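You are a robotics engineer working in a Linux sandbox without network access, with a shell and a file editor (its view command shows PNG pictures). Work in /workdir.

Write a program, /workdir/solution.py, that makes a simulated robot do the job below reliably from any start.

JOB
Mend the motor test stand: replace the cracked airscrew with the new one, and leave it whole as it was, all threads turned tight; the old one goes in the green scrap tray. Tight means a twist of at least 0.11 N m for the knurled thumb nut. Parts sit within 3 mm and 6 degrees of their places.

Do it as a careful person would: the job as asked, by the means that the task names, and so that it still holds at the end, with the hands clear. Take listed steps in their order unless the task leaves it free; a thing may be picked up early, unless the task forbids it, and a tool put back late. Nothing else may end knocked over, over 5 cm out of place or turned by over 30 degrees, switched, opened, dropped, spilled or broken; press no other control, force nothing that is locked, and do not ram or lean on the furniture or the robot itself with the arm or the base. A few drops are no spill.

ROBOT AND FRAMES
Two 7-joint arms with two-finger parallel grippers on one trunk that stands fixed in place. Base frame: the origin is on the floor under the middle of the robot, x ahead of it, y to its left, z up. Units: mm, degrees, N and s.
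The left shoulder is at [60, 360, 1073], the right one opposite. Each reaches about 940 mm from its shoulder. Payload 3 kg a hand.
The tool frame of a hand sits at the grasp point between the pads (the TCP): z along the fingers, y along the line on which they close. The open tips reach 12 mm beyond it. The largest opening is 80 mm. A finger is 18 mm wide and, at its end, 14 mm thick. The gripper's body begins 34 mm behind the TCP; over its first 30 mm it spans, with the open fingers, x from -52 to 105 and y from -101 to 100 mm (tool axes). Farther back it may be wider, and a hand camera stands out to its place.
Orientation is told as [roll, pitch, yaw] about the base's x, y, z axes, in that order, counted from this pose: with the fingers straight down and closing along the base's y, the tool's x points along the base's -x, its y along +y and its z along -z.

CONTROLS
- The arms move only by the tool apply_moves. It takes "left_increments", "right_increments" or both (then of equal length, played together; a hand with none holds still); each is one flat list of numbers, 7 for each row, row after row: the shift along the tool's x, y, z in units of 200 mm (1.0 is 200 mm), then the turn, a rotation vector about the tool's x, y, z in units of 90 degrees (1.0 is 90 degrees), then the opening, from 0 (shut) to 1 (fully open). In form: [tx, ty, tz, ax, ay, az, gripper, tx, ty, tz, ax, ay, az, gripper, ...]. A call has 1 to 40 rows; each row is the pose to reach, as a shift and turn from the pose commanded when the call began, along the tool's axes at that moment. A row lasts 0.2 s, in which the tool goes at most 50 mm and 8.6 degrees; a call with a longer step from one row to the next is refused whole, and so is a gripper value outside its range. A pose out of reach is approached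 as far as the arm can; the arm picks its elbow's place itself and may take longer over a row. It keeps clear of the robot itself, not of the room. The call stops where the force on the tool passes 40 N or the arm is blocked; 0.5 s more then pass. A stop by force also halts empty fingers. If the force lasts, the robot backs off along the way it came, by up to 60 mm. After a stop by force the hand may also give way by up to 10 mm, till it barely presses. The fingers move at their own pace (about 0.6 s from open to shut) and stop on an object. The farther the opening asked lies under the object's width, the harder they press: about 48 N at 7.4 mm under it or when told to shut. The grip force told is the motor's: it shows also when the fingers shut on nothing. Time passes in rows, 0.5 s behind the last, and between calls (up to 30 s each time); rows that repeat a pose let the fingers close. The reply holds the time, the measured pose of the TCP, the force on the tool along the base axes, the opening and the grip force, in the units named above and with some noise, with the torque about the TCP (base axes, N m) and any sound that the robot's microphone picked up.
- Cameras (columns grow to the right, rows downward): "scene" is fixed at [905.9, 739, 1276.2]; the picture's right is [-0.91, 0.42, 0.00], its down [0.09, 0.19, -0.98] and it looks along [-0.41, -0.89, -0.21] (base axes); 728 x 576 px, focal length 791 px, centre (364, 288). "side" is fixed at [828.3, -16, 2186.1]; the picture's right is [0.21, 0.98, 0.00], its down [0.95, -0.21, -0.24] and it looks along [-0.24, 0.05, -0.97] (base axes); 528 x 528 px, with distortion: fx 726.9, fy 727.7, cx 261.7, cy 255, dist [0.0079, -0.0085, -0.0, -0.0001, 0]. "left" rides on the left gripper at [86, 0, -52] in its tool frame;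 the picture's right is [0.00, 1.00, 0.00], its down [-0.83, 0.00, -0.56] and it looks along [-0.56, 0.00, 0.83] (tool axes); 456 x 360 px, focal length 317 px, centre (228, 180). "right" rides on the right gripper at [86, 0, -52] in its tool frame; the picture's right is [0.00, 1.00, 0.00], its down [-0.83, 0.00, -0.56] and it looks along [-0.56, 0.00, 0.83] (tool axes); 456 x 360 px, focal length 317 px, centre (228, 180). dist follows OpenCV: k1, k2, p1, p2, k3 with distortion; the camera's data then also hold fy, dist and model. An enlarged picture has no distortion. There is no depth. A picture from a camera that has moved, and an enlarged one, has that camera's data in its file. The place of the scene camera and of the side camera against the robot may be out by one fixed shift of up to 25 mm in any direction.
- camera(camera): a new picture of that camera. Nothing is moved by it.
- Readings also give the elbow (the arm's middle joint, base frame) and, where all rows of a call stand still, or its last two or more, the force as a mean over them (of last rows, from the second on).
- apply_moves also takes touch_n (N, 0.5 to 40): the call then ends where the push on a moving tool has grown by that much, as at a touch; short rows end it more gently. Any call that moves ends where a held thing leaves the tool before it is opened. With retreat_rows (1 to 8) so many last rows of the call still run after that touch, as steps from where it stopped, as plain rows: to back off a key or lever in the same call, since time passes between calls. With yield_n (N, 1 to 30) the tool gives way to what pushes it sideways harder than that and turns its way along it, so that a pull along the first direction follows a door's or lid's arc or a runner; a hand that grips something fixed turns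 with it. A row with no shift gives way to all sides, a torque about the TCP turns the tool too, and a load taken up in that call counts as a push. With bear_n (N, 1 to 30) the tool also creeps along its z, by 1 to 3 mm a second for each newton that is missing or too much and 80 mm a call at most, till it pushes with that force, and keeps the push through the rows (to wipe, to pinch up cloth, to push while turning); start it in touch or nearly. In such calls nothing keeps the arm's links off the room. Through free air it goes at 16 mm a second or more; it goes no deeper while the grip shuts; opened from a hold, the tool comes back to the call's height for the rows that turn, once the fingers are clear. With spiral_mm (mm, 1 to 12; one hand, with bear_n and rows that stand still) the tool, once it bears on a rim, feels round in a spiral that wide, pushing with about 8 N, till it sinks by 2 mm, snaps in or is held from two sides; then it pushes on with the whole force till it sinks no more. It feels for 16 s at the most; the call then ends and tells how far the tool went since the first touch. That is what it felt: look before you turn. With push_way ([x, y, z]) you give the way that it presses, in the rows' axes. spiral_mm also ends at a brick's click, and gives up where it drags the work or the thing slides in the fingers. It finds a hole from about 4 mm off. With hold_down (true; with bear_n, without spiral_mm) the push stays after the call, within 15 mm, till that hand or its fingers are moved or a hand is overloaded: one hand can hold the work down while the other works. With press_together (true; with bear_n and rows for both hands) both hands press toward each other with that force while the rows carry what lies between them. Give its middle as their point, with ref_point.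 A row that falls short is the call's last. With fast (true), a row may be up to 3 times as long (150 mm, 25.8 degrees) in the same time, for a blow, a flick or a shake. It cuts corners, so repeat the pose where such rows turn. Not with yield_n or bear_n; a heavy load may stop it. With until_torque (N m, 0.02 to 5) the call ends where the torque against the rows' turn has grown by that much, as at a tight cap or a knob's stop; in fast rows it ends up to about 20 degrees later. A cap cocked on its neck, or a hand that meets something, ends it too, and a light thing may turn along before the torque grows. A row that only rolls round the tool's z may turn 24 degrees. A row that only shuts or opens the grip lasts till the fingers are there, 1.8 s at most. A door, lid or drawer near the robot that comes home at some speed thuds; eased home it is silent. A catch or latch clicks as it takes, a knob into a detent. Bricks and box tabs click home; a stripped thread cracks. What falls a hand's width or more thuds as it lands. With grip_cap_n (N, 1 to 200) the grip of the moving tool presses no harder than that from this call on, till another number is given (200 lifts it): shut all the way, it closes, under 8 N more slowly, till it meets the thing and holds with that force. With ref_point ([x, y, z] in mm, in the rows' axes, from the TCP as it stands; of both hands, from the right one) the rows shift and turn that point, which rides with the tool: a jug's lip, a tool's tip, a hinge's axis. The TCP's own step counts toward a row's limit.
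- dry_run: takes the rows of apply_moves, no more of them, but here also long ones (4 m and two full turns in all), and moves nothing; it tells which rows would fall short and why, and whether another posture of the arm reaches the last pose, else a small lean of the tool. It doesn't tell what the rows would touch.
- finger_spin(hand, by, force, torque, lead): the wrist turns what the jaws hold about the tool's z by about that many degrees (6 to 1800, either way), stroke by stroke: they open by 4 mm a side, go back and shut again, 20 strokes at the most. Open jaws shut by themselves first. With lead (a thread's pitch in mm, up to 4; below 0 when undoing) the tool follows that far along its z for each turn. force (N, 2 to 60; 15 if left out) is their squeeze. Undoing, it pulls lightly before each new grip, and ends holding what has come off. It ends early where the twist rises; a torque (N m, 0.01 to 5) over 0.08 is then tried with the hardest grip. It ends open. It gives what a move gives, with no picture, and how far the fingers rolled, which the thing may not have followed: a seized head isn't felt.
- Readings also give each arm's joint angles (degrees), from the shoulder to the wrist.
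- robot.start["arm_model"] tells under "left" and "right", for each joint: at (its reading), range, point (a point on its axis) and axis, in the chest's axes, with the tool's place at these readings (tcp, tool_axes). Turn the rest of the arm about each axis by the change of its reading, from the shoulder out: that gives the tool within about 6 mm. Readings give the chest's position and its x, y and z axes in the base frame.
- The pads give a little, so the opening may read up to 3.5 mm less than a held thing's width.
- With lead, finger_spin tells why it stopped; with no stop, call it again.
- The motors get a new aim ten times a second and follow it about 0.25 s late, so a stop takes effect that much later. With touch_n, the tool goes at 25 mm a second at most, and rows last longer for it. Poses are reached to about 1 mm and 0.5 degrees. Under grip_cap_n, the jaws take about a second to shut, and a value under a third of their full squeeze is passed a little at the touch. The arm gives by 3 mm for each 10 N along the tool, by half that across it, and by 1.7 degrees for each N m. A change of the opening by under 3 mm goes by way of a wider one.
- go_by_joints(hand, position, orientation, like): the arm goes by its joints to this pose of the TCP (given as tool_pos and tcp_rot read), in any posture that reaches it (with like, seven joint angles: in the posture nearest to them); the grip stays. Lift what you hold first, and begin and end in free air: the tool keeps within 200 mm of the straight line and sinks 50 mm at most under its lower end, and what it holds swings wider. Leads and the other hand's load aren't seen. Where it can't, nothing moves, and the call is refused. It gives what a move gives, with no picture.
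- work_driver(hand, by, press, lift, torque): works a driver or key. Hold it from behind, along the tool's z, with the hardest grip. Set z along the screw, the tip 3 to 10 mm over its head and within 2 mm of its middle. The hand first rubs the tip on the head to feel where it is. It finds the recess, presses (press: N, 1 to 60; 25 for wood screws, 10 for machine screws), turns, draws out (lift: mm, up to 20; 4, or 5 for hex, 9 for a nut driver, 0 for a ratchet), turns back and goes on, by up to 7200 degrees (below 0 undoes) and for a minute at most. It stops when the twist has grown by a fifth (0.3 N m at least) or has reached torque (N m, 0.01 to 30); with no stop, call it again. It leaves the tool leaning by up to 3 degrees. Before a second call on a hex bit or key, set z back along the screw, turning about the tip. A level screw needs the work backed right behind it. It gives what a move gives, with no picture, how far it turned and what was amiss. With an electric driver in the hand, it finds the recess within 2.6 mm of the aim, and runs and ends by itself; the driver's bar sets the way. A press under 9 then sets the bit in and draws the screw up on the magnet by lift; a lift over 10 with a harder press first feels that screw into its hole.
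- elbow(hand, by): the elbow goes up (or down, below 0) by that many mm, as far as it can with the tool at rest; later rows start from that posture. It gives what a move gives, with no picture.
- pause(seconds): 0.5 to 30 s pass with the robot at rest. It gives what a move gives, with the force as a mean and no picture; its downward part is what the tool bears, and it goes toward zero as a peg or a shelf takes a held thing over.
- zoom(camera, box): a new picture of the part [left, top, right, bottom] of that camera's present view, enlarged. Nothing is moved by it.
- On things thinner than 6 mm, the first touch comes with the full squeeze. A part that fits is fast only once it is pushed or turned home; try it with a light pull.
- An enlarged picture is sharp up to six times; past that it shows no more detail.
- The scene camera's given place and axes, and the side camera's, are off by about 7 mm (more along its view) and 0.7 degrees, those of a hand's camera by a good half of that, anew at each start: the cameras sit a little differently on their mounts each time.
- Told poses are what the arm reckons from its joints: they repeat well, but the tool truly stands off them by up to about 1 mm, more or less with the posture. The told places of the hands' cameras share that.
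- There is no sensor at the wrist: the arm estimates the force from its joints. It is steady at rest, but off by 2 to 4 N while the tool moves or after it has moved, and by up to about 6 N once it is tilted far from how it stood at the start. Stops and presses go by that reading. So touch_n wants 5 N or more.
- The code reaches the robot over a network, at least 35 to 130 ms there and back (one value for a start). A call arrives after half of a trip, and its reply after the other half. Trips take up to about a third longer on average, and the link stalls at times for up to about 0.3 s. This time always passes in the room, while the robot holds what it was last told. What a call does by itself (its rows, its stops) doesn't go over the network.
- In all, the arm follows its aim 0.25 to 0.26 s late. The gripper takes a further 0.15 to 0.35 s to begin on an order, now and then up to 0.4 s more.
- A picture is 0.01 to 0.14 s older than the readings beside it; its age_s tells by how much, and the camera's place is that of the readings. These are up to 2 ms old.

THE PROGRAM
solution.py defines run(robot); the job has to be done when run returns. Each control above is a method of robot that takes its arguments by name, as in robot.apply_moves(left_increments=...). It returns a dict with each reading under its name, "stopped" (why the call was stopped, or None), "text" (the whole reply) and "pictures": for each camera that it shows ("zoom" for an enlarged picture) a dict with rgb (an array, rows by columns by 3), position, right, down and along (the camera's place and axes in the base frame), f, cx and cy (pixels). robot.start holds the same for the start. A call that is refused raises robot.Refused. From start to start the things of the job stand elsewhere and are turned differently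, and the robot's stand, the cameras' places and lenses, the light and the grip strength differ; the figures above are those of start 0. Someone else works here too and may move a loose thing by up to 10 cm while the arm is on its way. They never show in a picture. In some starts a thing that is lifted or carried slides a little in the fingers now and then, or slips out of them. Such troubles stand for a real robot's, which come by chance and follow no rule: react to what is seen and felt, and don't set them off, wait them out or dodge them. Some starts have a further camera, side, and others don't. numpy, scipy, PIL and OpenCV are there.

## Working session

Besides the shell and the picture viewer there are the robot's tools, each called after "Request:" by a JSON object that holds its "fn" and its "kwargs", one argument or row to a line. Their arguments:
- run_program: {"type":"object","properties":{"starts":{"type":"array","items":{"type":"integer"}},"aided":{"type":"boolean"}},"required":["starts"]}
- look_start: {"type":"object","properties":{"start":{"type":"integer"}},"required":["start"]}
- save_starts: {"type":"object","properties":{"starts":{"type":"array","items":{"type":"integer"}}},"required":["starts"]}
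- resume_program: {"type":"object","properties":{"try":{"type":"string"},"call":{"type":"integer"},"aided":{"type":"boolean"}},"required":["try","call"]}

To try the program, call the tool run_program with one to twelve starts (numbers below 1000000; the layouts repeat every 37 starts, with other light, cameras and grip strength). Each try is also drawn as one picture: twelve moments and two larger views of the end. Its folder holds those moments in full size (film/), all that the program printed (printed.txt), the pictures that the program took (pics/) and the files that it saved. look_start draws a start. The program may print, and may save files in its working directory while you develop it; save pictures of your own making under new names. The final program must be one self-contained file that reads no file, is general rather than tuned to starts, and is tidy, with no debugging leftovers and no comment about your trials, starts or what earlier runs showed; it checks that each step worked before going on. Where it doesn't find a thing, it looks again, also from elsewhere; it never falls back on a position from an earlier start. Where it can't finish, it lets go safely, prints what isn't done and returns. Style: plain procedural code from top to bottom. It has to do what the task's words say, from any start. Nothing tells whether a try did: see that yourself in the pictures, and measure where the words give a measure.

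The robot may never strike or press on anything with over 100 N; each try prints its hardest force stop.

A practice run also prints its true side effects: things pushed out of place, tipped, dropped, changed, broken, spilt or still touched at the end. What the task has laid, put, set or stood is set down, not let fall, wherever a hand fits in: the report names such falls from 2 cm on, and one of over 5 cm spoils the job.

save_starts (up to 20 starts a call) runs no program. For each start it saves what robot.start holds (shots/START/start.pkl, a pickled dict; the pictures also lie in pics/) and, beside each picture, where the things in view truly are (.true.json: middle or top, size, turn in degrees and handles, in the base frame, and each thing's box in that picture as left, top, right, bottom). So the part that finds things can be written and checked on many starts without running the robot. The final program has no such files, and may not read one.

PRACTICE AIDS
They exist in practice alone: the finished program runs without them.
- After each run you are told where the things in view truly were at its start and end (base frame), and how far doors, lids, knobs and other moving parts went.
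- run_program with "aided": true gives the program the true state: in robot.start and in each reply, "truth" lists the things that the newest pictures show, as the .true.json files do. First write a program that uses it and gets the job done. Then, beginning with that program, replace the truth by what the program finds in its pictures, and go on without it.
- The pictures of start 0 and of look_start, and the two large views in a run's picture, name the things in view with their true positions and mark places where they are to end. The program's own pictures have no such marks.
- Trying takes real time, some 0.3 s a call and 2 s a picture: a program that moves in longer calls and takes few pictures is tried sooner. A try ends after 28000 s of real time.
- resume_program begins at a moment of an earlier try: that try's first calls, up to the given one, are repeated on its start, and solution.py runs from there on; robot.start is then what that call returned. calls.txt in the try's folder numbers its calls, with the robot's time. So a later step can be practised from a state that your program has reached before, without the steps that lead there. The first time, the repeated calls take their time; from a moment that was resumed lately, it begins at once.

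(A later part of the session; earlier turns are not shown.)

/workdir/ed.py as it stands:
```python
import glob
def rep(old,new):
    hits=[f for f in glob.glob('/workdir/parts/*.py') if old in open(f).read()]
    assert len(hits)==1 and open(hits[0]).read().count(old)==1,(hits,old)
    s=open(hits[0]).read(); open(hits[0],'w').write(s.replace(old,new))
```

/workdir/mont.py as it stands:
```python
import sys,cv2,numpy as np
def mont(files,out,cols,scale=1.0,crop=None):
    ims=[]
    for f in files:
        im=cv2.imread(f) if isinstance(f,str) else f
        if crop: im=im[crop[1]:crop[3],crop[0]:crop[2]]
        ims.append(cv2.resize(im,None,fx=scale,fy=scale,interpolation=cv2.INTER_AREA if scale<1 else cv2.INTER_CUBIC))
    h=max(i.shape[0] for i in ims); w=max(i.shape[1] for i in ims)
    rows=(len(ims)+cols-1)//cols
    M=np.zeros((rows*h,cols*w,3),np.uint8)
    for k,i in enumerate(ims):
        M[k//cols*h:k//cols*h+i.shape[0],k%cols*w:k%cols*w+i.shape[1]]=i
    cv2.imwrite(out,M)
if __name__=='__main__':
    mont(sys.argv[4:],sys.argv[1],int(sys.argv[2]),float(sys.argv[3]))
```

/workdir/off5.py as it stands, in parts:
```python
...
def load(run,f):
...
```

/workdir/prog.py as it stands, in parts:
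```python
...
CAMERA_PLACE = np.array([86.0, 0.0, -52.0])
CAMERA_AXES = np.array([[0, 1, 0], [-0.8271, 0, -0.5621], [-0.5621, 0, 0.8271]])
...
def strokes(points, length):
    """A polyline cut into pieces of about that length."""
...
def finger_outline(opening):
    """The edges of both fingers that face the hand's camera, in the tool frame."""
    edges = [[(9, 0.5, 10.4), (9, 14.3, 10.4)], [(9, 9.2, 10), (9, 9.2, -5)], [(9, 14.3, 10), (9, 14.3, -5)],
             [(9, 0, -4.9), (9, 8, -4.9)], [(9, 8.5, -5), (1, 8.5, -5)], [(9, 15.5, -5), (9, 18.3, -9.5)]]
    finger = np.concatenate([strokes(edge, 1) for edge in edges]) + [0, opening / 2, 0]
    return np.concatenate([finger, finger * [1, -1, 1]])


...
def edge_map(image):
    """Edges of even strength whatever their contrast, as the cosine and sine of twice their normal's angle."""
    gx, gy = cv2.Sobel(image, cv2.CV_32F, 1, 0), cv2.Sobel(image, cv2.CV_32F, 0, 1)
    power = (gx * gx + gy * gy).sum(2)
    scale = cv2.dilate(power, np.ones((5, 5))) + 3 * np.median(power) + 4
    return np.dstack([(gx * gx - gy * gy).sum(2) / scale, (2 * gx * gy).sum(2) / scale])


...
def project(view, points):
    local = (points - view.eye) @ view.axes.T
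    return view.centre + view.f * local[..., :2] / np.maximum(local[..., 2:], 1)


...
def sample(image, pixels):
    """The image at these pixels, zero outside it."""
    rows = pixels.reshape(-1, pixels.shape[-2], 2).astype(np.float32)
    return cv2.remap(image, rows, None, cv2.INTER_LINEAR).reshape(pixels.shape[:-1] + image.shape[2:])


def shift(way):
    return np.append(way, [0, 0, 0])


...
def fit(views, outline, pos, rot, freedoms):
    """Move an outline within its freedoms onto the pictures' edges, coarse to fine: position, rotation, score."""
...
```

```bash
cd /workdir; grep -n "take_off_nut" runs/037_start145/log.txt | head; awk '/>> take_off_nut/{f=1} f{print; n++} n>60{exit}' runs/037_start145/log.txt | cut -c1-230
```

```text
81:STATE 3 take_off_nut 98.4
82:>> take_off_nut
93:  < take_off_nut -> False
94:STATE 4 take_off_nut 111.5
95:>> take_off_nut
126:STATE 5 take_off_nut 351.1
127:>> take_off_nut
145:  < take_off_nut -> False
146:STATE 6 take_off_nut 373.6
147:>> take_off_nut
>> take_off_nut
>> search thumb nut
  < search -> True @[710.5   5.8 982.1] R(115.1,1.00)
  < route thumb nut -> ({hand=left cost=0.32 pick=G(y-155 p0 l0 s0 c0.09) put=G(y-155 p0 l0 s0 c0.23)},([780.5  95.8 873.1],R(-0.0,1.00))) @[710.5   5.8 982.1] R(115.1,1.00)
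>> grasp_nut
     l 110.4 [710.6, 5.5, 1055.5] [-0.1, 0.3, -65.1] F [0.1, 1.3, 0.8] j21,39,11 o 36.9 g 0.1   
     l 111.5 [710.7, 5.9, 1055.7] [-0.2, 0.2, -65.1] F [-0.1, 1.1, 0.5] j21,38,11 o 36.9 g 0.0 {'touch_n': 10}  
   view 17 left
  < confirm view17 thumb nut -> True @[708.9  11.4 987.5] R(115.1,1.00)
  < look_closely left thumb nut G(y-65 p0 l0 s0 c0.00) -> False @[708.9  11.4 987.5] R(115.1,1.00)
  < grasp_nut -> None
  < take_off_nut -> False
STATE 4 take_off_nut 111.5
>> take_off_nut
>> search thumb nut
  < search -> True @[708.9  11.4 987.5] R(115.1,1.00)
  < route thumb nut -> ({hand=left cost=0.32 pick=G(y-155 p0 l0 s0 c0.09) put=G(y-155 p0 l0 s0 c0.23)},([780.5  95.8 873.1],R(-0.0,1.00))) @[708.9  11.4 987.5] R(115.1,1.00)
>> grasp_nut
     l 123.8 [708.9, 11.2, 1059.9] [0.2, -0.2, -65.1] F [-0.4, 0.7, 2.2] j20,37,11 o 36.9 g 0.1 {'touch_n': 10}  
   view 18 left
  < confirm view18 thumb nut -> True @[709.   11.6 987.5] R(115.1,1.00)
  < look_closely left thumb nut G(y-65 p0 l0 s0 c0.00) -> True @[709.   11.6 987.5] R(115.1,1.00)
     l 128.6 [710.0, 5.6, 994.7] [-0.1, -0.3, -64.8] F [-1.4, 1.6, 2.4] j20,39,11 o 36.9 g 0.0 {'touch_n': 10}  
  < reach_down left thumb nut G(y-65 p0 l0 s0 c0.00) -> True @[710.5   5.8 987.5] R(115.1,1.00)
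  < grasp_nut -> G(y-65 p0 l0 s0 c0.00)
     l 130.1 [710.0, 5.5, 994.6] [-0.1, -0.3, -64.8] F [-0.5, 1.0, 2.1] j20,39,11 o 36.9 g 0.1 {'grip_cap_n': 200}  
     l 168.0 [709.7, 4.5, 995.8] [-0.2, -0.1, -65.0] F [0.3, 0.5, 0.8] j19,40,12 o 30.4 g 0.1 {'hand': 'left', 'by': -360, 'force': 30, 'torque': 0.4, 'lead': -1.0} ['fingers rolled: -360.0', 'strokes: 4'] 
     l 169.8 [710.5, 5.5, 995.6] [-0.2, -0.1, -65.0] F [0.1, -0.1, 1.3] j19,40,12 o 32.5 g 0.0   
     l 171.2 [710.5, 5.5, 995.6] [-0.2, -0.1, -65.0] F [-0.3, 0.3, 1.2] j19,40,12 o 32.5 g 0.1 {'grip_cap_n': 200}  
     l 237.7 [709.7, 4.6, 997.9] [0.2, -0.4, 74.8] F [-0.2, 2.1, 1.5] j34,39,-8 o 29.6 g 0.0 {'hand': 'left', 'by': -1080, 'force': 15, 'torque': 0.4, 'lead': -1.0} ['fingers rolled: -860.0', 'strokes: 6'] 
     l 238.7 [709.9, 6.2, 998.5] [0.0, -0.1, 74.8] F [-1.0, 2.3, 0.7] j34,39,-8 o 32.8 g 0.0   
     l 240.1 [710.0, 6.1, 998.6] [0.0, -0.1, 74.8] F [-1.2, 1.6, 0.8] j34,39,-8 o 32.8 g 0.0 {'grip_cap_n': 200}  
     l 315.5 [709.6, 4.6, 1000.9] [0.4, 0.0, 75.2] F [0.4, 0.3, 3.3] j34,39,-8 o 29.6 g 0.1 {'hand': 'left', 'by': -1080, 'force': 15, 'torque': 0.4, 'lead': -1.0} ['fingers rolled: -900.0', 'strokes: 6'] 
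     l 316.5 [709.9, 5.5, 1001.2] [-0.1, 0.1, 75.2] F [-0.7, 0.2, 2.9] j34,39,-8 o 32.8 g 0.1   
     l 317.9 [710.0, 5.6, 1001.1] [-0.1, 0.1, 75.3] F [-1.0, 1.0, 2.7] j34,39,-8 o 32.8 g 0.0 {'grip_cap_n': 200}  
     l 336.0 [710.0, 5.1, 1006.2] [0.0, 0.1, 75.2] F [-0.1, 1.9, 0.6] j34,39,-8 o 18.7 g 15.4 {'hand': 'left', 'by': -1080, 'force': 15, 'torque': 0.4, 'lead': -1.0} ['fingers rolled: -180.0', 'strokes: 2', 'stopped: it has come o
  load [-0.   0.   7.2] tilt 0.0 yaw 115.1
     l 337.6 [710.0, 5.1, 1006.1] [0.0, 0.1, 75.2] F [0.0, 1.5, 0.5] j34,39,-8 o 18.5 g 38.8 {'grip_cap_n': 40}  [([710.0, 5.0, 995.0], 39.0, 0)]
     l 339.3 [709.6, 4.8, 1001.2] [0.1, 0.1, 75.2] F [-0.3, 1.4, 5.1] j34,39,-8 o 18.5 g 39.3   [([710.0, 5.0, 990.0], 39.0, 0)]
     l 343.9 [709.5, 5.3, 1001.1] [-0.1, 0.1, -64.8] F [0.5, 1.8, 5.9] j18,40,14 o 18.5 g 39.2   [([710.0, 5.0, 990.0], -101.0, 0)]
     l 345.4 [709.5, 5.3, 1001.1] [0.0, -0.1, -64.9] F [5.2, -1.8, -9.9] j18,39,14 o 18.5 g 39.1   [([710.0, 5.0, 990.0], -101.0, 0)]
     l 346.8 [709.2, 5.7, 1003.4] [-0.1, 0.8, -65.0] F [5.6, -3.1, -23.0] j19,40,14 o 18.2 g 38.8   [([710.0, 5.0, 990.0], -101.0, 0)]
     l 351.1 [709.9, 3.9, 1032.4] [0.6, -1.3, -65.1] F [-1.7, 0.8, 1.4] j18,38,14 o 28.9 g 0.0   
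     l 351.1 [709.9, 3.9, 1032.4] [0.6, -1.3, -65.1] F [-1.7, 0.8, 1.4] j18,38,14 o 28.9 g 0.0   
STATE 5 take_off_nut 351.1
>> take_off_nut
>> search thumb nut
     l 354.5 [638.2, 10.0, 1045.8] [0.2, 0.0, -5.0] F [-0.5, 0.7, 0.9] j25,24,7 o 28.9 g 0.1   
     l 356.7 [638.2, 10.0, 1045.7] [0.2, 0.0, -5.0] F [-0.1, 1.3, 1.3] j25,24,7 o 80.1 g 0.1   
   view 19 left
     l 360.7 [715.9, 75.0, 1044.5] [-0.4, -0.1, -95.0] F [-0.1, 0.9, 2.5] j10,33,17 o 80.1 g 0.1   
   view 20 left
  < spot (view19,view20) thumb nut -> True @[712.5   7.4 990.5] R(-0.0,1.00)
   truth [710.   5. 990.] rel [ -0.5  -0.8 124.4] -101.0 tilt 0
  < search -> True @[712.5   7.4 990.5] R(-0.0,1.00)
  < route thumb nut -> ({hand=left cost=0.32 pick=G(y-155 p0 l0 s0 c0.09) put=G(y-155 p0 l0 s0 c0.23)},([780.5  95.8 873.1],R(-0.0,1.00))) @[712.5   7.4 990.5] R(-0.0,1.00)
>> grasp_nut
     l 372.5 [712.2, 7.3, 1064.4] [0.1, -0.1, -65.2] F [0.2, 0.9, 0.1] j19,38,13 o 36.7 g 0.2   
     l 373.6 [712.5, 7.6, 1063.6] [0.1, -0.1, -64.7] F [-0.5, 1.4, 1.8] j19,38,13 o 36.7 g 0.0 {'touch_n': 10}  
   view 21 left
  < confirm view21 thumb nut -> True @[709.2  11.4 992.9] R(-0.0,1.00)
```

```bash
cd /workdir; cat off5.py vw.py lg.sh; cat dropx.py
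```

```text
import pickle,sys,time,numpy as np
from types import SimpleNamespace
import prog as P
from prog import *
np.set_printoptions(suppress=True,precision=1,linewidth=200)
def load(run,f):
    d=pickle.load(open('runs/%s/%s.pkl'%(run,f),'rb'))
    R=SimpleNamespace(start={'chest position':[0,0,1073.1],'left_tcp_rot':[0,0,0],'right_tcp_rot':[0,0,0],'left_tool_pos':[600,300,1200],'right_tool_pos':[600,-300,1200]})
    begin(R)
    for k in ('bench','blade_yaw','main_hand','tight'): setattr(job,k,d[k])
    job.survey=[(SimpleNamespace(**v),m) for v,m in d['survey']]
    for t in job.things+job.fixtures: vars(t).update(d['things'].get(t.name,d['things']['motor']))
    for h in HANDS: vars(job.arms[h]).update(d['arms'][h])
import sys,pickle,numpy as np,cv2
from mont import mont
def V(run,n): return pickle.load(open('runs/%s/view%03d.pkl'%(run,n),'rb'))
if __name__=='__main__':
    ims=[]
    for a in sys.argv[1:]:
        run,ns=a.split(':')
        for n in ns.split(','):
            im=V(run,int(n))['rgb'].copy(); cv2.putText(im,run[4:]+':'+n,(4,14),0,0.5,(255,255,0),1); ims.append(im)
    cols=min(3,len(ims))
    while len(ims)%cols: ims.append(0*ims[0])
    out=np.vstack([np.hstack(ims[i:i+cols]) for i in range(0,len(ims),cols)])
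    cv2.imwrite('v/m.png',out[...,::-1])
#!/bin/sh
# lg.sh run pattern [n]: the log without plain motion lines, from the last/first match of pattern on
sed -n "/$2/,\$p" runs/$1/log.txt | grep -vE "^     [lr] .*g [0-9.-]+ +(\{'touch_n': 10\})? *(\[\(.*)?$|^>> search|< search|< pick|< look_cl|< fetch|   view|< set_aside|>> set_aside" | sed -E "s/the force on the tool changed.*/touch/; s/'push_way.*\} //; s/ F \[[^]]*\]//" | cut -c1-${4:-190} | head -${3:-30}


# ================= drop experiment (development only)
_rng = np.random.default_rng()
_count = [None]; _drops = [0]; _calls = [0]
_P = {'spinner': 0.55, 'thumb nut': 0.5, 'cracked airscrew': 0.55, 'new airscrew': 0.55}
_MAX = 6
_send = send_rows
_hold = take_hold
def take_hold(hand, part, grip):
    _hold(hand, part, grip)
    n = {'spinner': 30, 'thumb nut': 30}.get(part.name, 30)
    _count[0] = int(_rng.integers(6, n)) if _rng.random() < _P[part.name] and _drops[0] < _MAX else None
    if _count[0] and part is job.nut and on_shaft(part.pos): _count[0] += 26
def send_rows(hand, motions, **options):
    arm = job.arms[hand]
    if arm.held and _count[0] is not None and np.any(motions):
        if _count[0] < len(motions) and 'touch_n' not in options:
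            k, _count[0] = _count[0], None
            motions = list(motions)[:k + 3]
            motions += motions[-1:] * 3
            rows = [float(v) for i, m in enumerate(motions) for v in (*m, (arm.opening if i < k else arm.gripped + 10) / 80)]
            part, arm.held = arm.held, None
            order(hand, 'apply_moves', **{hand + '_increments': rows[:280]})
            arm.opening = arm.gripped + 10
            part.pos = load_pose(hand)[0]
            job.reply = job.robot.pause(seconds=1.5)
            _drops[0] += 1
            _say('DROP', _drops[0], part.name, part.pos - job.stand.pos, 't', job.reply['t'])
            raise Slipped(part.name)
        _count[0] = max(0, _count[0] - len(motions))
    return _send(hand, motions, **options)
```

```bash
cd /workdir; head -60 runs/037_start145/log.txt | cut -c1-200; tail -1 runs/037_start145/log.txt; for r in 037_start137 037_start135; do tail -1 runs/$r/log.txt; done; python3 vw.py 037_start145:1,2,3,17,18,21
```

```text
     r 2.2 [429.8, -430.0, 1249.4] [0.0, 0.0, 0.0] F [1.1, 0.5, 1.5] j-2,-32,-5 o 80.1 g 0.1   
     l 3.6 [520.0, 109.8, 1200.2] [0.0, 0.1, 0.0] F [0.1, 1.5, 0.6] j25,-7,3 o 80.1 g 0.0   
     l 5.5 [520.0, 109.8, 1200.2] [0.0, 0.1, 0.0] F [0.0, 1.9, 0.4] j25,-7,3 o 58.0 g 0.1   
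   view 1 left
     l 7.3 [520.0, 109.8, 1200.2] [0.0, 0.1, 0.0] F [-0.4, 0.9, 0.7] j25,-7,3 o 43.9 g 0.1   
   view 2 left
     l 9.3 [520.0, 109.9, 1200.2] [0.0, 0.1, 0.0] F [-0.4, 1.4, 0.4] j25,-7,3 o 29.9 g 0.0   
   view 3 left
     l 11.3 [520.0, 109.8, 1200.2] [0.0, 0.1, 0.0] F [0.1, 0.8, 1.6] j25,-7,3 o 51.0 g 0.1   
   view 4 left
  < calibrate_camera left -> None
   view 5 left
  < stand_in_view view5 -> ([706.6   6.3 990.4],R(114.9,1.00),0.55)
     l 14.7 [707.0, 7.0, 1055.8] [-0.2, -0.1, 25.1] F [-1.6, 0.2, 1.7] j27,36,2 o 51.0 g 0.1   
   view 6 left
     l 18.8 [704.4, 4.4, 1043.7] [0.1, 0.4, -65.1] F [0.6, 0.1, 2.5] j18,38,15 o 51.0 g 0.1   
   view 7 left
     l 23.2 [708.6, 12.7, 1045.9] [0.2, -0.2, -155.0] F [-1.3, 0.6, 2.1] j9,40,29 o 51.0 g 0.1   
   view 8 left
     l 26.4 [735.0, 272.8, 1145.9] [0.0, -0.1, -100.2] F [-0.1, 0.9, 2.5] j-6,24,18 o 51.0 g 0.0   
     l 28.2 [735.0, 272.8, 1145.9] [0.0, -0.1, -100.2] F [0.5, 1.5, 2.3] j-6,24,18 o 80.1 g 0.1   
   view 9 left
     l 32.4 [571.0, 65.0, 1144.6] [0.1, 0.0, 0.4] F [-0.2, 1.4, 1.0] j11,5,19 o 80.1 g 0.0   
   view 10 left
     l 36.2 [431.2, 431.2, 1089.5] [-0.2, -0.2, -0.3] F [0.8, 0.4, 3.1] j-4,-31,-5 o 80.1 g 0.0   
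     r 39.5 [570.9, -134.3, 1145.8] [0.0, 0.0, 0.0] F [-0.4, -0.2, 0.4] j8,0,15 o 80.1 g 0.0   
     r 41.3 [570.9, -134.3, 1145.8] [0.0, 0.0, 0.0] F [0.1, 0.5, 0.8] j8,0,15 o 58.0 g 0.0   
   view 11 right
     r 43.3 [570.9, -134.3, 1145.8] [0.0, 0.0, 0.0] F [0.1, 0.4, 0.4] j8,0,15 o 43.9 g 0.1   
   view 12 right
  < calibrate_camera right -> None
   view 13 right
  < spot (view13) new airscrew -> True @[ 698.3 -130.7  894.2] R(-0.7,1.00)
   truth [ 700. -130.  890.] rel [ -10.5 -135.8   24.4] 0.0 tilt 0
>> search new airscrew
  < search -> True @[ 698.3 -130.7  894.2] R(-0.7,1.00)
  < spot (view13) scrap tray -> True @[ 671.4 -222.4  865.6] R(165.8,1.00)
>> search scrap tray
  < search -> True @[ 671.4 -222.4  865.6] R(165.8,1.00)
STATE 1 take_off_spinner 43.3
>> take_off_spinner
>> search spinner
  < search -> True @[710.5   5.8 988.6] R(115.1,1.00)
  < route spinner -> ({hand=left cost=0.09 pick=G(y-80 p0 l0 s0 c0.01) put=G(y-80 p0 l0 s0 c0.08)},([730.5 155.8 877.6],R(-0.0,1.00))) @[710.5   5.8 988.6] R(115.1,1.00)
>> pick left spinner G(y-80 p0 l0 s0 c0.01)
     r 62.5 [429.5, -429.7, 1089.8] [0.0, 0.0, 0.0] F [-0.7, 0.5, 0.7] j-4,-31,-5 o 43.9 g 0.1   
     l 66.3 [712.3, 7.0, 1054.3] [-0.4, 0.2, -79.6] F [-0.4, 1.2, 2.7] j20,39,12 o 45.0 g 0.0   
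     l 67.3 [710.7, 5.5, 1057.9] [0.4, 0.2, -80.1] F [1.5, 0.6, 1.4] j20,38,12 o 45.0 g 0.0 {'touch_n': 10}  
   view 14 left
  < confirm view14 spinner -> True @[711.   11.  994.3] R(115.1,1.00)
  < look_closely left spinner G(y-80 p0 l0 s0 c0.01) -> False @[711.   11.  994.3] R(115.1,1.00)
  < pick -> False @[711.   11.  994.3] R(115.1,1.00)
  < take_off_spinner -> False
STATE 2 take_off_spinner 67.3
>> take_off_spinner
>> search spinner
  < search -> True @[711.   11.  994.3] R(115.1,1.00)
  < route spinner -> ({hand=left cost=0.09 pick=G(y-80 p0 l0 s0 c0.01) put=G(y-80 p0 l0 s0 c0.08)},([730.5 155.8 877.6],R(-0.0,1.00))) @[711.   11.  994.3] R(115.1,1.00)
>> pick left spinner G(y-80 p0 l0 s0 c0.01)
     l 80.5 [710.8, 10.8, 1062.5] [0.1, -0.2, -80.1] F [0.9, 0.8, 0.3] j20,37,12 o 45.0 g 0.1 {'touch_n': 10}  
END [710.5   5.8 865.6] 115.09211117346088 {'left': array([ 92.8,   0. , -57. ]), 'right': array([ 88.5,  -1.6, -51.3])}
END [660.  155.3 867.1] 114.98100005903841 {'left': array([ 87.3,  -4.1, -49.9]), 'right': array([ 86.3,   2.8, -53.8])}
END [709.9  54.8 867.4] 114.97866663622854 {'left': array([ 83.3,  -3. , -47. ]), 'right': array([ 85.6,   1.3, -55.1])}
```

View /workdir/v/m.png

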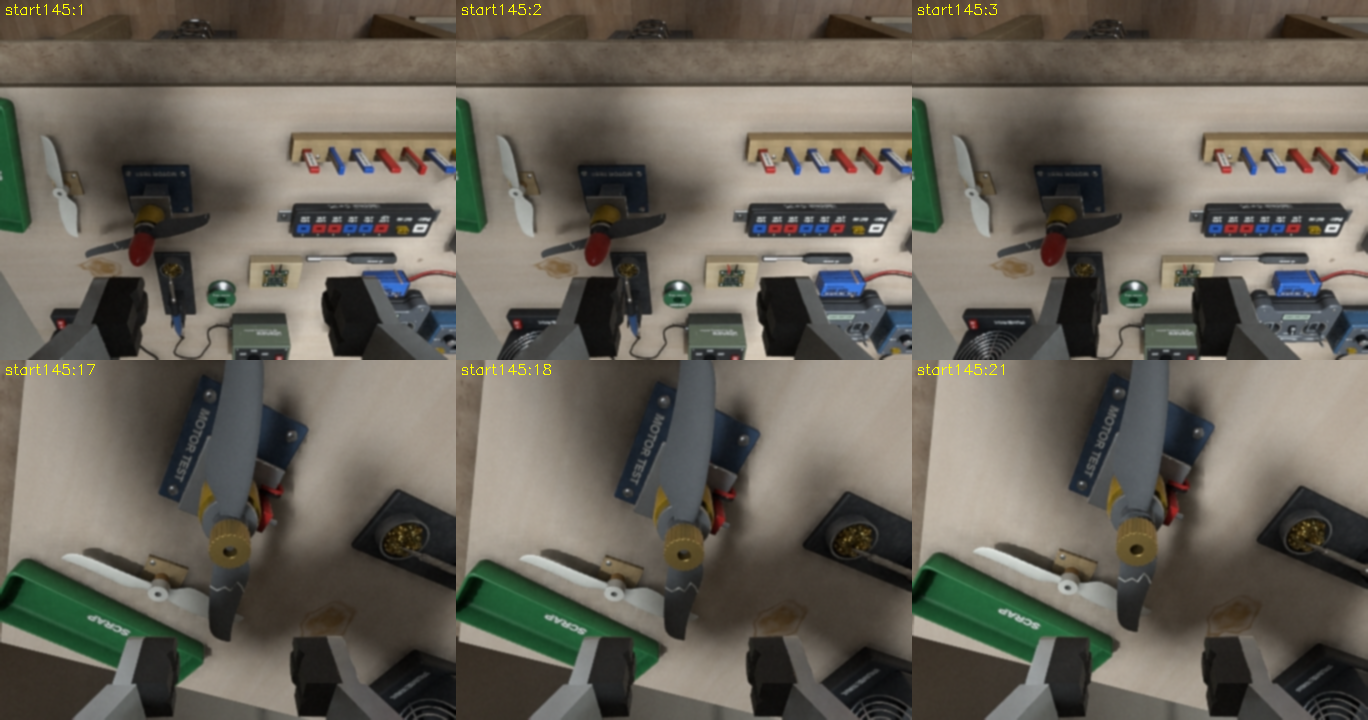

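```bash
cd /workdir; cat > cal1.py <<'E'
import sys,pickle,numpy as np,cv2
from types import SimpleNamespace
import prog as P
from prog import *
np.set_printoptions(suppress=True,precision=1,linewidth=200)
def V(run,n):
    d=pickle.load(open('runs/%s/view%03d.pkl'%(run,n),'rb')); v=SimpleNamespace(**d); v.rgb=v.rgb.astype(np.float32); v.edges=edge_map(v.rgb); return v
if __name__=='__main__':
  ims=[]
  for n in (1,2,3,4):
    v=V('037_start145',n); pos,rot=v.pose
    outline=finger_outline(v.opening)
    freedoms=[shift(way) for way in v.axes*[[11],[11],[22]]]
    seen,_,score=fit([v],lambda eye:outline,pos,rot,freedoms)
    print(n,v.opening,CAMERA_PLACE+(pos-seen)@rot,score)
    im=cv2.resize((255*(v.rgb/255)**0.6).astype(np.uint8)[250:360,60:400],None,fx=4,fy=4,interpolation=cv2.INTER_CUBIC)
    px=(project(v,seen+outline@rot.T)-[60,250]+0.5)*4-0.5
    for a,b in px: cv2.circle(im,tuple(int(x) for x in (a+b)/2),1,(0,255,0),-1)
    ims.append(im)
  cv2.imwrite('v/m.png',np.vstack(ims[:3])[...,::-1])
E
python3 cal1.py; grep -h "^END" runs/*/log.txt | grep -o "{.*" | sort -u | wc -l
```

```text
1 58.0 [ 92.3   0.  -56.5] 0.45502203702926636
2 43.9 [ 93.3   0.  -57.4] 0.44575703144073486
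3 29.9 [ 87.3  -2.3 -52.8] 0.457902729511261
4 51.0 [ 92.8   0.  -57.1] 0.4635327160358429
81
```

View /workdir/v/m.png

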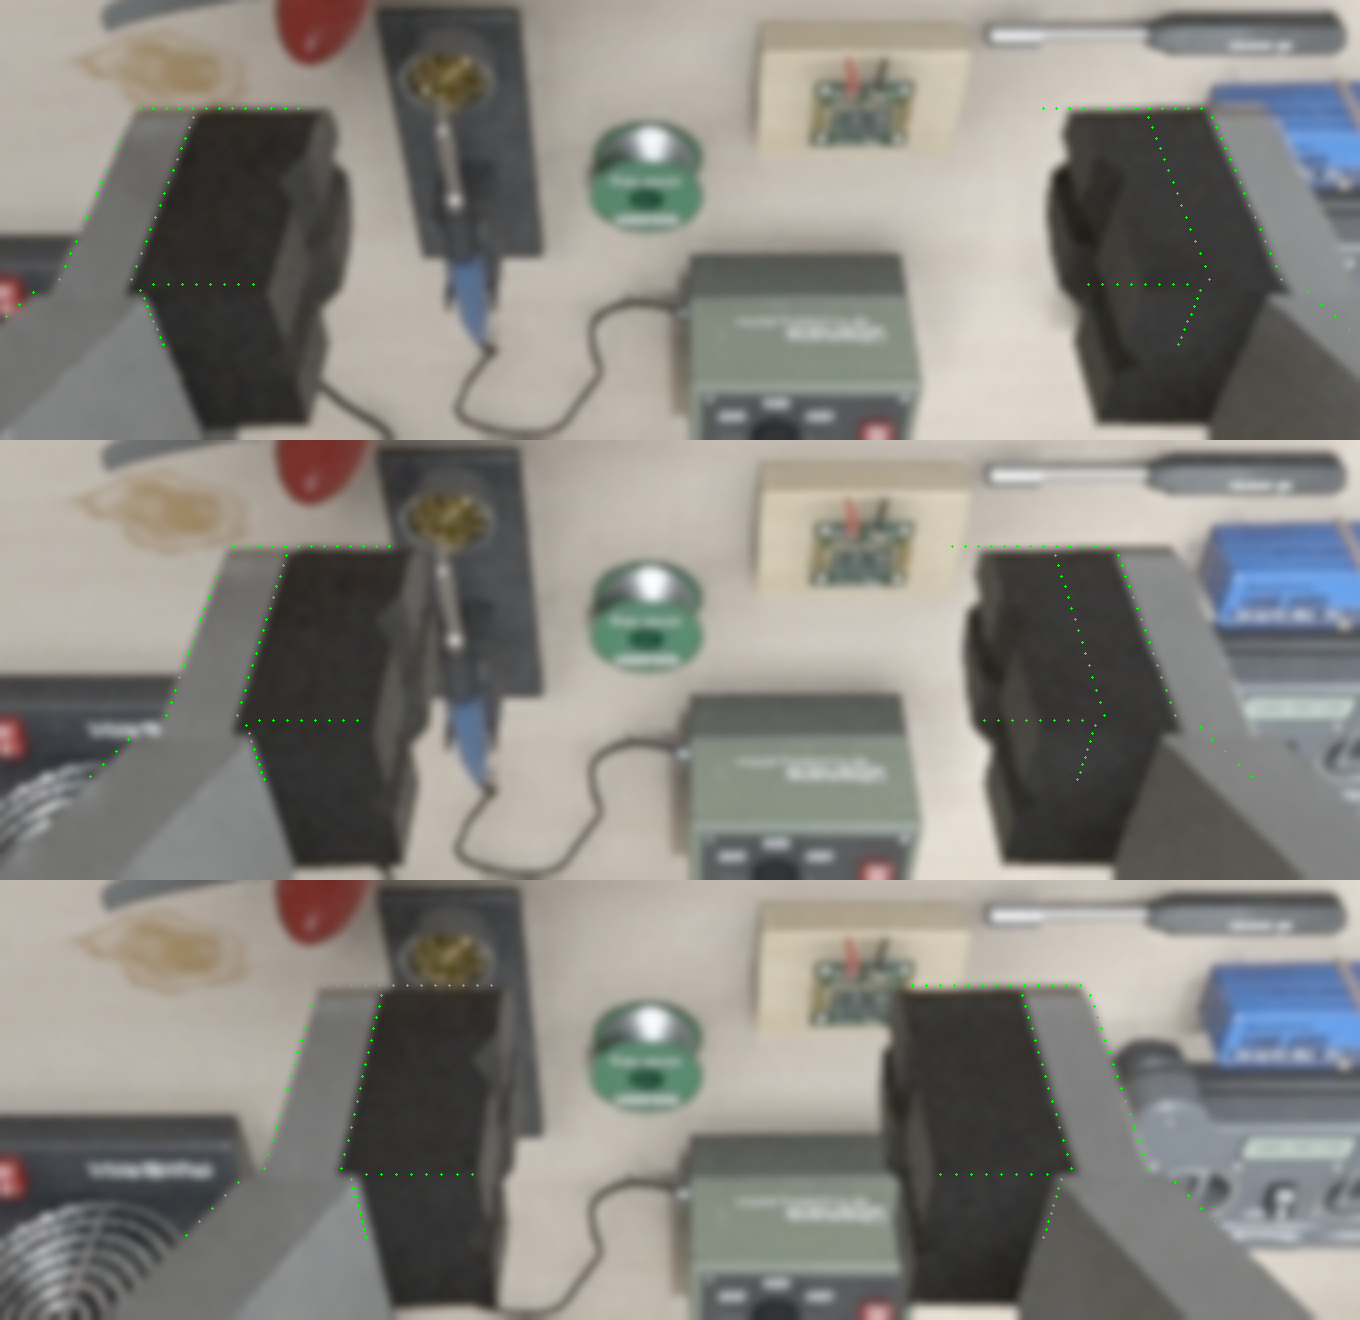

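```bash
cd /workdir; nproc; cat > cal2.py <<'E'
import glob,re,os,sys,pickle,numpy as np
from multiprocessing import Pool
from cal1 import *
def sets():
    out={}
    for f in sorted(glob.glob('runs/*/log.txt')):
        run=f.split('/')[1]; cur=[]
        for l in open(f):
            m=re.match(r'   view (\d+) (\w+)',l)
            if m: cur.append((int(m[1]),m[2]))
            if 'calibrate_camera' in l and '<' in l:
                hand=l.split()[2]; ns=[]
                for n,h in cur[::-1]:
                    if h!=hand: break
                    ns.append(n)
                if ns and os.path.exists('runs/%s/view%03d.pkl'%(run,ns[0])): out[(run.split('_')[1],hand)]=(run,ns[::-1])
                cur=[]
    return out
def work(item):
    key,(run,ns)=item
    try: vs=[V(run,n) for n in ns]
    except Exception as e: return key,None
    if not hasattr(vs[0],'pose') or not hasattr(vs[0],'opening'): return key,None
    res=[]
    for depth in range(-20,21,4):
        r=[]
        for v in vs[:2]:
            pos,rot=v.pose; o=finger_outline(v.opening)
            seen,_,s=fit([v],lambda e:o,pos+depth*v.axes[2],rot,[shift(w) for w in v.axes*[[11],[11],[2.5]]])
            r.append(((v.eye-seen)@rot,s))
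        res.append((np.mean([s for _,s in r]),np.mean([p for p,_ in r],0),np.linalg.norm(r[0][0]-r[1][0])))
    res.sort(key=lambda x:-x[0])
    second=next(x for x in res if np.linalg.norm(x[1]-res[0][1])>3)
    return key,(run,len(ns),res[0],second)
if __name__=='__main__':
    S=sets(); print(len(S))
    with Pool(os.cpu_count()) as p: R=[r for r in p.map(work,S.items()) if r[1]]
    R.sort(key=lambda r:r[1][2][0]-r[1][3][0])
    for k,(run,n,b,s) in R[:14]: print(k,run,n,'best %.3f'%b[0],b[1],'d %.1f'%b[2],'second %.3f'%s[0],s[1])
    print(len(R),'median best',np.median([r[1][2][0] for r in R]),'min',min(r[1][2][0] for r in R))
    pickle.dump(R,open('calR.pkl','wb'))
E
time python3 cal2.py
```

```text
2
146
('start20', 'left') 013_start20 2 best 0.385 [ 88.9  -3.5 -51.8] d 0.6 second 0.384 [ 94.5  -1.2 -55.5]
('start28', 'left') 014_start28 2 best 0.416 [ 96.5   4.9 -55.1] d 1.6 second 0.414 [ 90.8   2.1 -51.4]
('start132', 'left') 033_start132 2 best 0.480 [ 91.7   2.9 -53.9] d 1.4 second 0.477 [ 86.4   0.4 -50. ]
('start116', 'left') 028_start116 2 best 0.487 [ 88.6   2.4 -58.5] d 0.2 second 0.484 [ 94.1   5.2 -62.8]
('start32', 'left') 016_start32 2 best 0.442 [ 88.5  -0.8 -53.3] d 0.2 second 0.438 [ 93.7   1.7 -57.4]
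('start112', 'left') 028_start112 2 best 0.477 [ 90.3  -2.8 -50.1] d 0.5 second 0.472 [ 96.   -0.4 -54.2]
('start128', 'left') 033_start128 2 best 0.452 [ 86.9   0.6 -57. ] d 1.0 second 0.447 [ 82.   -1.8 -52.8]
('start15', 'left') 012_start15 2 best 0.522 [ 84.8  -1.8 -53.7] d 0.0 second 0.515 [ 87.1  -0.6 -55.4]
('start131', 'left') 033_start131 2 best 0.449 [ 87.8   0.3 -52.6] d 0.6 second 0.442 [ 93.4   2.9 -56.8]
('start21', 'left') 014_start21 3 best 0.452 [ 90.8   0.3 -54.8] d 0.8 second 0.444 [ 85.6  -2.2 -50.8]
('start113', 'left') 028_start113 3 best 0.477 [ 84.2  -2.2 -48.1] d 0.6 second 0.467 [ 89.3   0.2 -52. ]
('start17', 'left') 016_start17 2 best 0.474 [ 85.   -5.2 -47.7] d 0.4 second 0.464 [ 90.4  -2.9 -51.5]
('start29', 'left') 014_start29 2 best 0.462 [ 84.6  -1.1 -47.2] d 0.3 second 0.451 [ 89.8   1.3 -50.8]
('start36', 'left') 016_start36 3 best 0.484 [ 89.5   0.8 -57. ] d 0.2 second 0.472 [ 94.9   3.3 -61.3]
146 median best 0.5389471799135208 min 0.3851401209831238
real	1m59.138s
user	3m39.488s
sys	0m8.803s
```

```bash
cd /workdir; cat > cal3.py <<'E'
from cal2 import *
R=pickle.load(open('calR.pkl','rb')); S=sets()
# mean picture of the fingers on the plane x=9 and x=-9 of the tool, over well-separated calibrations
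good=[r for r in R if r[1][2][0]-r[1][3][0]>0.08][:60]; print(len(good))
out=[]
for idx in (0,1):
    acc=0
    for k,(run,n,b,s) in good:
        v=V(run,S[k][1][idx]); pos,rot=v.pose
        # resample into the nominal camera through the plane x=4
        W,H=1360,520
        u,w=np.meshgrid((np.arange(W)+0.5)/4-0.5+58,(np.arange(H)+0.5)/4-0.5+245)
        d=np.stack([(u-v.centre[0])/v.f,(w-v.centre[1])/v.f,np.ones_like(u)],-1)@CAMERA_AXES
        pts=CAMERA_PLACE+d*((4-CAMERA_PLACE[0])/d[...,:1])
        v.eye=b[1]; v.axes=CAMERA_AXES
        im=sample(v.rgb,project(v,pts)); acc=acc+im/np.mean(v.rgb)*110
    im=(255*(acc/len(good)/255).clip(0,1)**0.5).astype(np.uint8).copy()
    v.eye=CAMERA_PLACE
    o=finger_outline(v.opening)
    px=(project(v,o)-[58,245]+0.5)*4-0.5
    for a,c in px: cv2.circle(im,tuple(int(x) for x in (a+c)/2),1,(0,255,0),-1)
    for x in (9,0,-9):
      for z in (10,5,0,-5):
        for s in (-1,1):
          p=(project(v,np.array([x,s*v.opening/2,z]))-[58,245]+0.5)*4-0.5
          cv2.circle(im,tuple(int(x) for x in p),2,(255,0,0),-1)
    out.append(im)
cv2.imwrite('v/m.png',np.vstack(out)[...,::-1])
E
python3 cal3.py
```

```text
60
```

View /workdir/v/m.png

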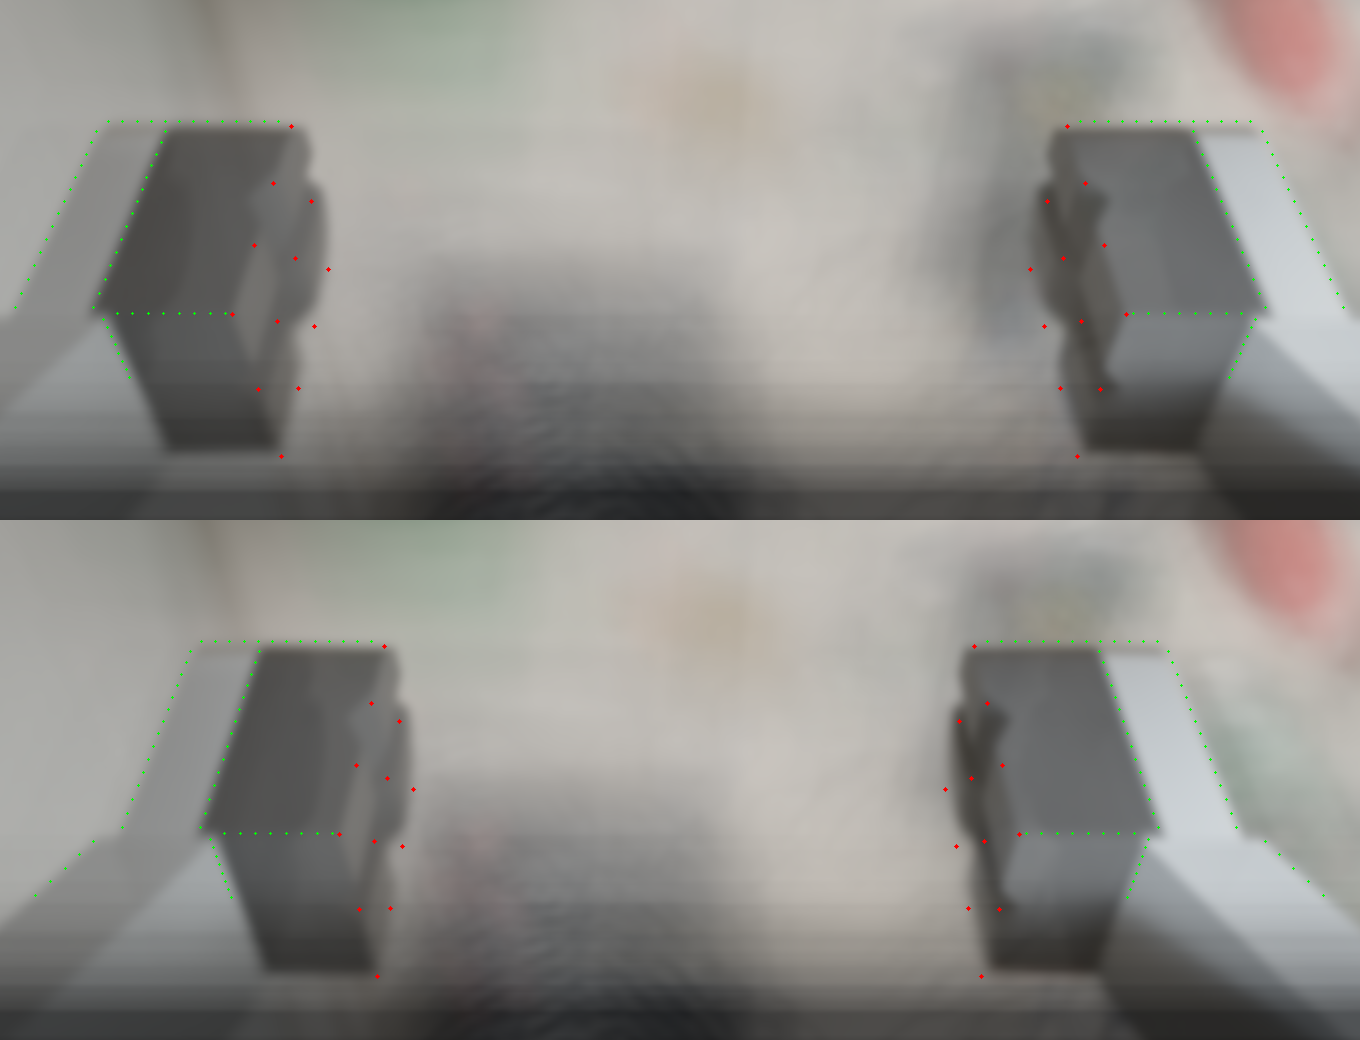

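```bash
cd /workdir; cat > cal4.py <<'E'
from cal2 import *
def outl(opening):
    edges = [[(9, 0.5, 10.4), (9, 14.3, 10.4)], [(9, 9.2, 10), (9, 9.2, -5)], [(9, 14.3, 10), (9, 14.3, -5)],
             [(9, 0, -4.9), (9, 8, -4.9)], [(9, 8.5, -5), (-9, 8.5, -5)], [(9, 15.5, -5), (9, 18.3, -9.5)],
             [(9, -1.1, 9.7), (-5, -0.8, 10)], [(-9, 0.5, 3.5), (-9, 0, -4.5)]]
    finger = np.concatenate([strokes(edge, 1) for edge in edges]) + [0, opening / 2, 0]
    return np.concatenate([finger, finger * [1, -1, 1]])
def work(item):
    key,(run,ns)=item
    vs=[V(run,n) for n in ns][:2]
    res=[]; single=[]
    for v in vs:
        pos,rot=v.pose; o=outl(v.opening)
        seen,_,s=fit([v],lambda e:o,pos,rot,[shift(w) for w in v.axes*[[11],[11],[22]]]); single.append(((v.eye-seen)@rot,s))
    for depth in range(-20,21,4):
        r=[]
        for v in vs:
            pos,rot=v.pose; o=outl(v.opening)
            seen,_,s=fit([v],lambda e:o,pos+depth*v.axes[2],rot,[shift(w) for w in v.axes*[[11],[11],[2.5]]])
            r.append(((v.eye-seen)@rot,s))
        res.append((np.mean([s for _,s in r]),np.mean([p for p,_ in r],0),np.linalg.norm(r[0][0]-r[1][0])))
    res.sort(key=lambda x:-x[0])
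    second=next(x for x in res if np.linalg.norm(x[1]-res[0][1])>4)
    return key,(run,len(ns),res[0],second,single)
if __name__=='__main__':
    S=sets(); old=dict(pickle.load(open('calR.pkl','rb')))
    with Pool(2) as p: R=[r for r in p.map(work,S.items()) if r[1]]
    R.sort(key=lambda r:r[1][2][0]-r[1][3][0])
    for k,(run,n,b,s,si) in R[:8]: print(k,run,n,'best %.3f'%b[0],b[1],'d %.1f'%b[2],'second %.3f'%s[0],s[1])
    print('median best',np.median([r[1][2][0] for r in R]),'min',min(r[1][2][0] for r in R),'max second',max(r[1][3][0] for r in R))
    D=np.array([r[1][2][1]-old[r[0]][2][1] for r in R]); ok=np.linalg.norm(D,axis=1)<3
    print('vs old',np.round(D[ok].mean(0),2).tolist(),np.round(D[ok].std(0),2).tolist(),[(r[0],r[1][2][1]) for r,o in zip(R,ok) if not o])
    print('single fit off',[(k,si) for k,(run,n,b,s,si) in R if max(np.linalg.norm(p-b[1]) for p,_ in si)>1.5])
    print('disagreement',np.round(np.percentile([np.linalg.norm(r[1][4][0][0]-r[1][4][1][0]) for r in R],[50,90,97,100]),2).tolist())
    print('spread',np.array([r[1][2][1] for r in R]).mean(0),np.array([r[1][2][1] for r in R]).std(0))
E
time python3 cal4.py
```

```text
('start3', 'left') 013_start3 2 best 0.471 [ 80.9   0.2 -38.1] d 0.5 second 0.417 [ 85.9   2.9 -41.2]
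('start113', 'left') 028_start113 3 best 0.472 [ 84.   -2.1 -48.1] d 1.0 second 0.412 [ 87.1  -1.  -50.4]
('start53', 'right') 018_start53 2 best 0.524 [ 88.9  -3.1 -53.9] d 0.2 second 0.458 [ 92.   -2.1 -56.3]
('start114', 'left') 028_start114 2 best 0.434 [ 86.4   1.3 -56.9] d 0.6 second 0.369 [ 93.9  -2.4 -63. ]
('start117', 'left') 028_start117 2 best 0.468 [ 79.9  -0.7 -38.7] d 0.7 second 0.390 [ 84.8   1.9 -42.2]
('start60', 'left') 018_start60 2 best 0.446 [ 87.3   6.6 -51.1] d 0.9 second 0.365 [ 92.8   7.2 -55.2]
('start40', 'left') 018_start40 2 best 0.455 [ 84.3   0.3 -42.6] d 0.0 second 0.371 [ 79.1   0.3 -38.5]
('start16', 'left') 013_start16 2 best 0.398 [ 88.7  -0.4 -53.6] d 0.2 second 0.311 [ 94.    2.2 -57.7]
median best 0.4983631446957588 min 0.3975100666284561 max second 0.45802707970142365
vs old [0.04, -0.01, -0.11] [0.21, 0.12, 0.18] [(('start128', 'left'), array([ 82.2,  -1.8, -53.3])), (('start145', 'left'), array([ 87.8,  -2.4, -53.2])), (('start19', 'left'), array([ 81.7,  -1.4, -51.3])), (('start21', 'left'), array([ 85.8,  -2. , -51.2])), (('start5', 'left'), array([ 88.3,  -1.6, -56.8])), (('start34', 'left'), array([ 82.1,   2.2, -53.4])), (('start28', 'left'), array([ 90.8,   2.2, -51.7])), (('start132', 'left'), array([ 86.7,   0.3, -50.4]))]
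single fit off []
disagreement [0.16, 0.45, 0.55, 0.83]
spread [ 86.6   0.1 -51.2] [3.2 2.4 4.5]
real	2m14.165s
user	4m14.275s
sys	0m10.083s
```

```bash
cd /workdir; python3 - <<'E'
from ed import rep
rep("""             [(9, 0, -4.9), (9, 8, -4.9)], [(9, 8.5, -5), (1, 8.5, -5)], [(9, 15.5, -5), (9, 18.3, -9.5)]]
""","""             [(9, 0, -4.9), (9, 8, -4.9)], [(9, 8.5, -5), (-9, 8.5, -5)], [(9, 15.5, -5), (9, 18.3, -9.5)],
             [(9, -1.1, 9.7), (-5, -0.8, 10)], [(-9, 0.5, 3.5), (-9, 0, -4.5)]]
""")
rep('''"""The edges of both fingers that face the hand's camera, in the tool frame."""''','''"""The edges of both fingers and their pads that face the hand's camera, in the tool frame."""''')
E
cat runs/036_start137/printed.txt | cut -c1-200; ls runs/036_start137/pics/*.png | xargs -n1 basename | tr '\n' ' '; wc -l runs/036_start137/calls.txt
```

```text
The spinner slipped from the fingers.
Stopped: it did not work in 24 goes. Not done: push the spinner on.
000_left.png 000_right.png 000_scene.png 000_side.png 005_left.png 007_left.png 008_left.png 010_left.png 013_left.png 015_left.png 019_left.png 022_left.png 027_right.png 029_right.png 030_right.png 035_left.png 046_left.png 049_left.png 053_left.png 080_left.png 083_left.png 089_left.png 094_left.png 095_left.png 098_left.png 101_left.png 109_left.png 112_left.png 115_left.png 135_left.png 136_left.png 140_left.png 146_left.png 153_left.png 160_left.png 167_left.png 174_left.png 181_left.png 188_left.png 194_left.png 201_left.png 208_left.png 214_left.png 221_left.png 228_left.png 234_left.png 241_left.png 247_left.png 254_left.png 260_left.png 267_left.png 273_left.png 280_left.png 286_left.png 293_left.png 256 runs/036_start137/calls.txt
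```

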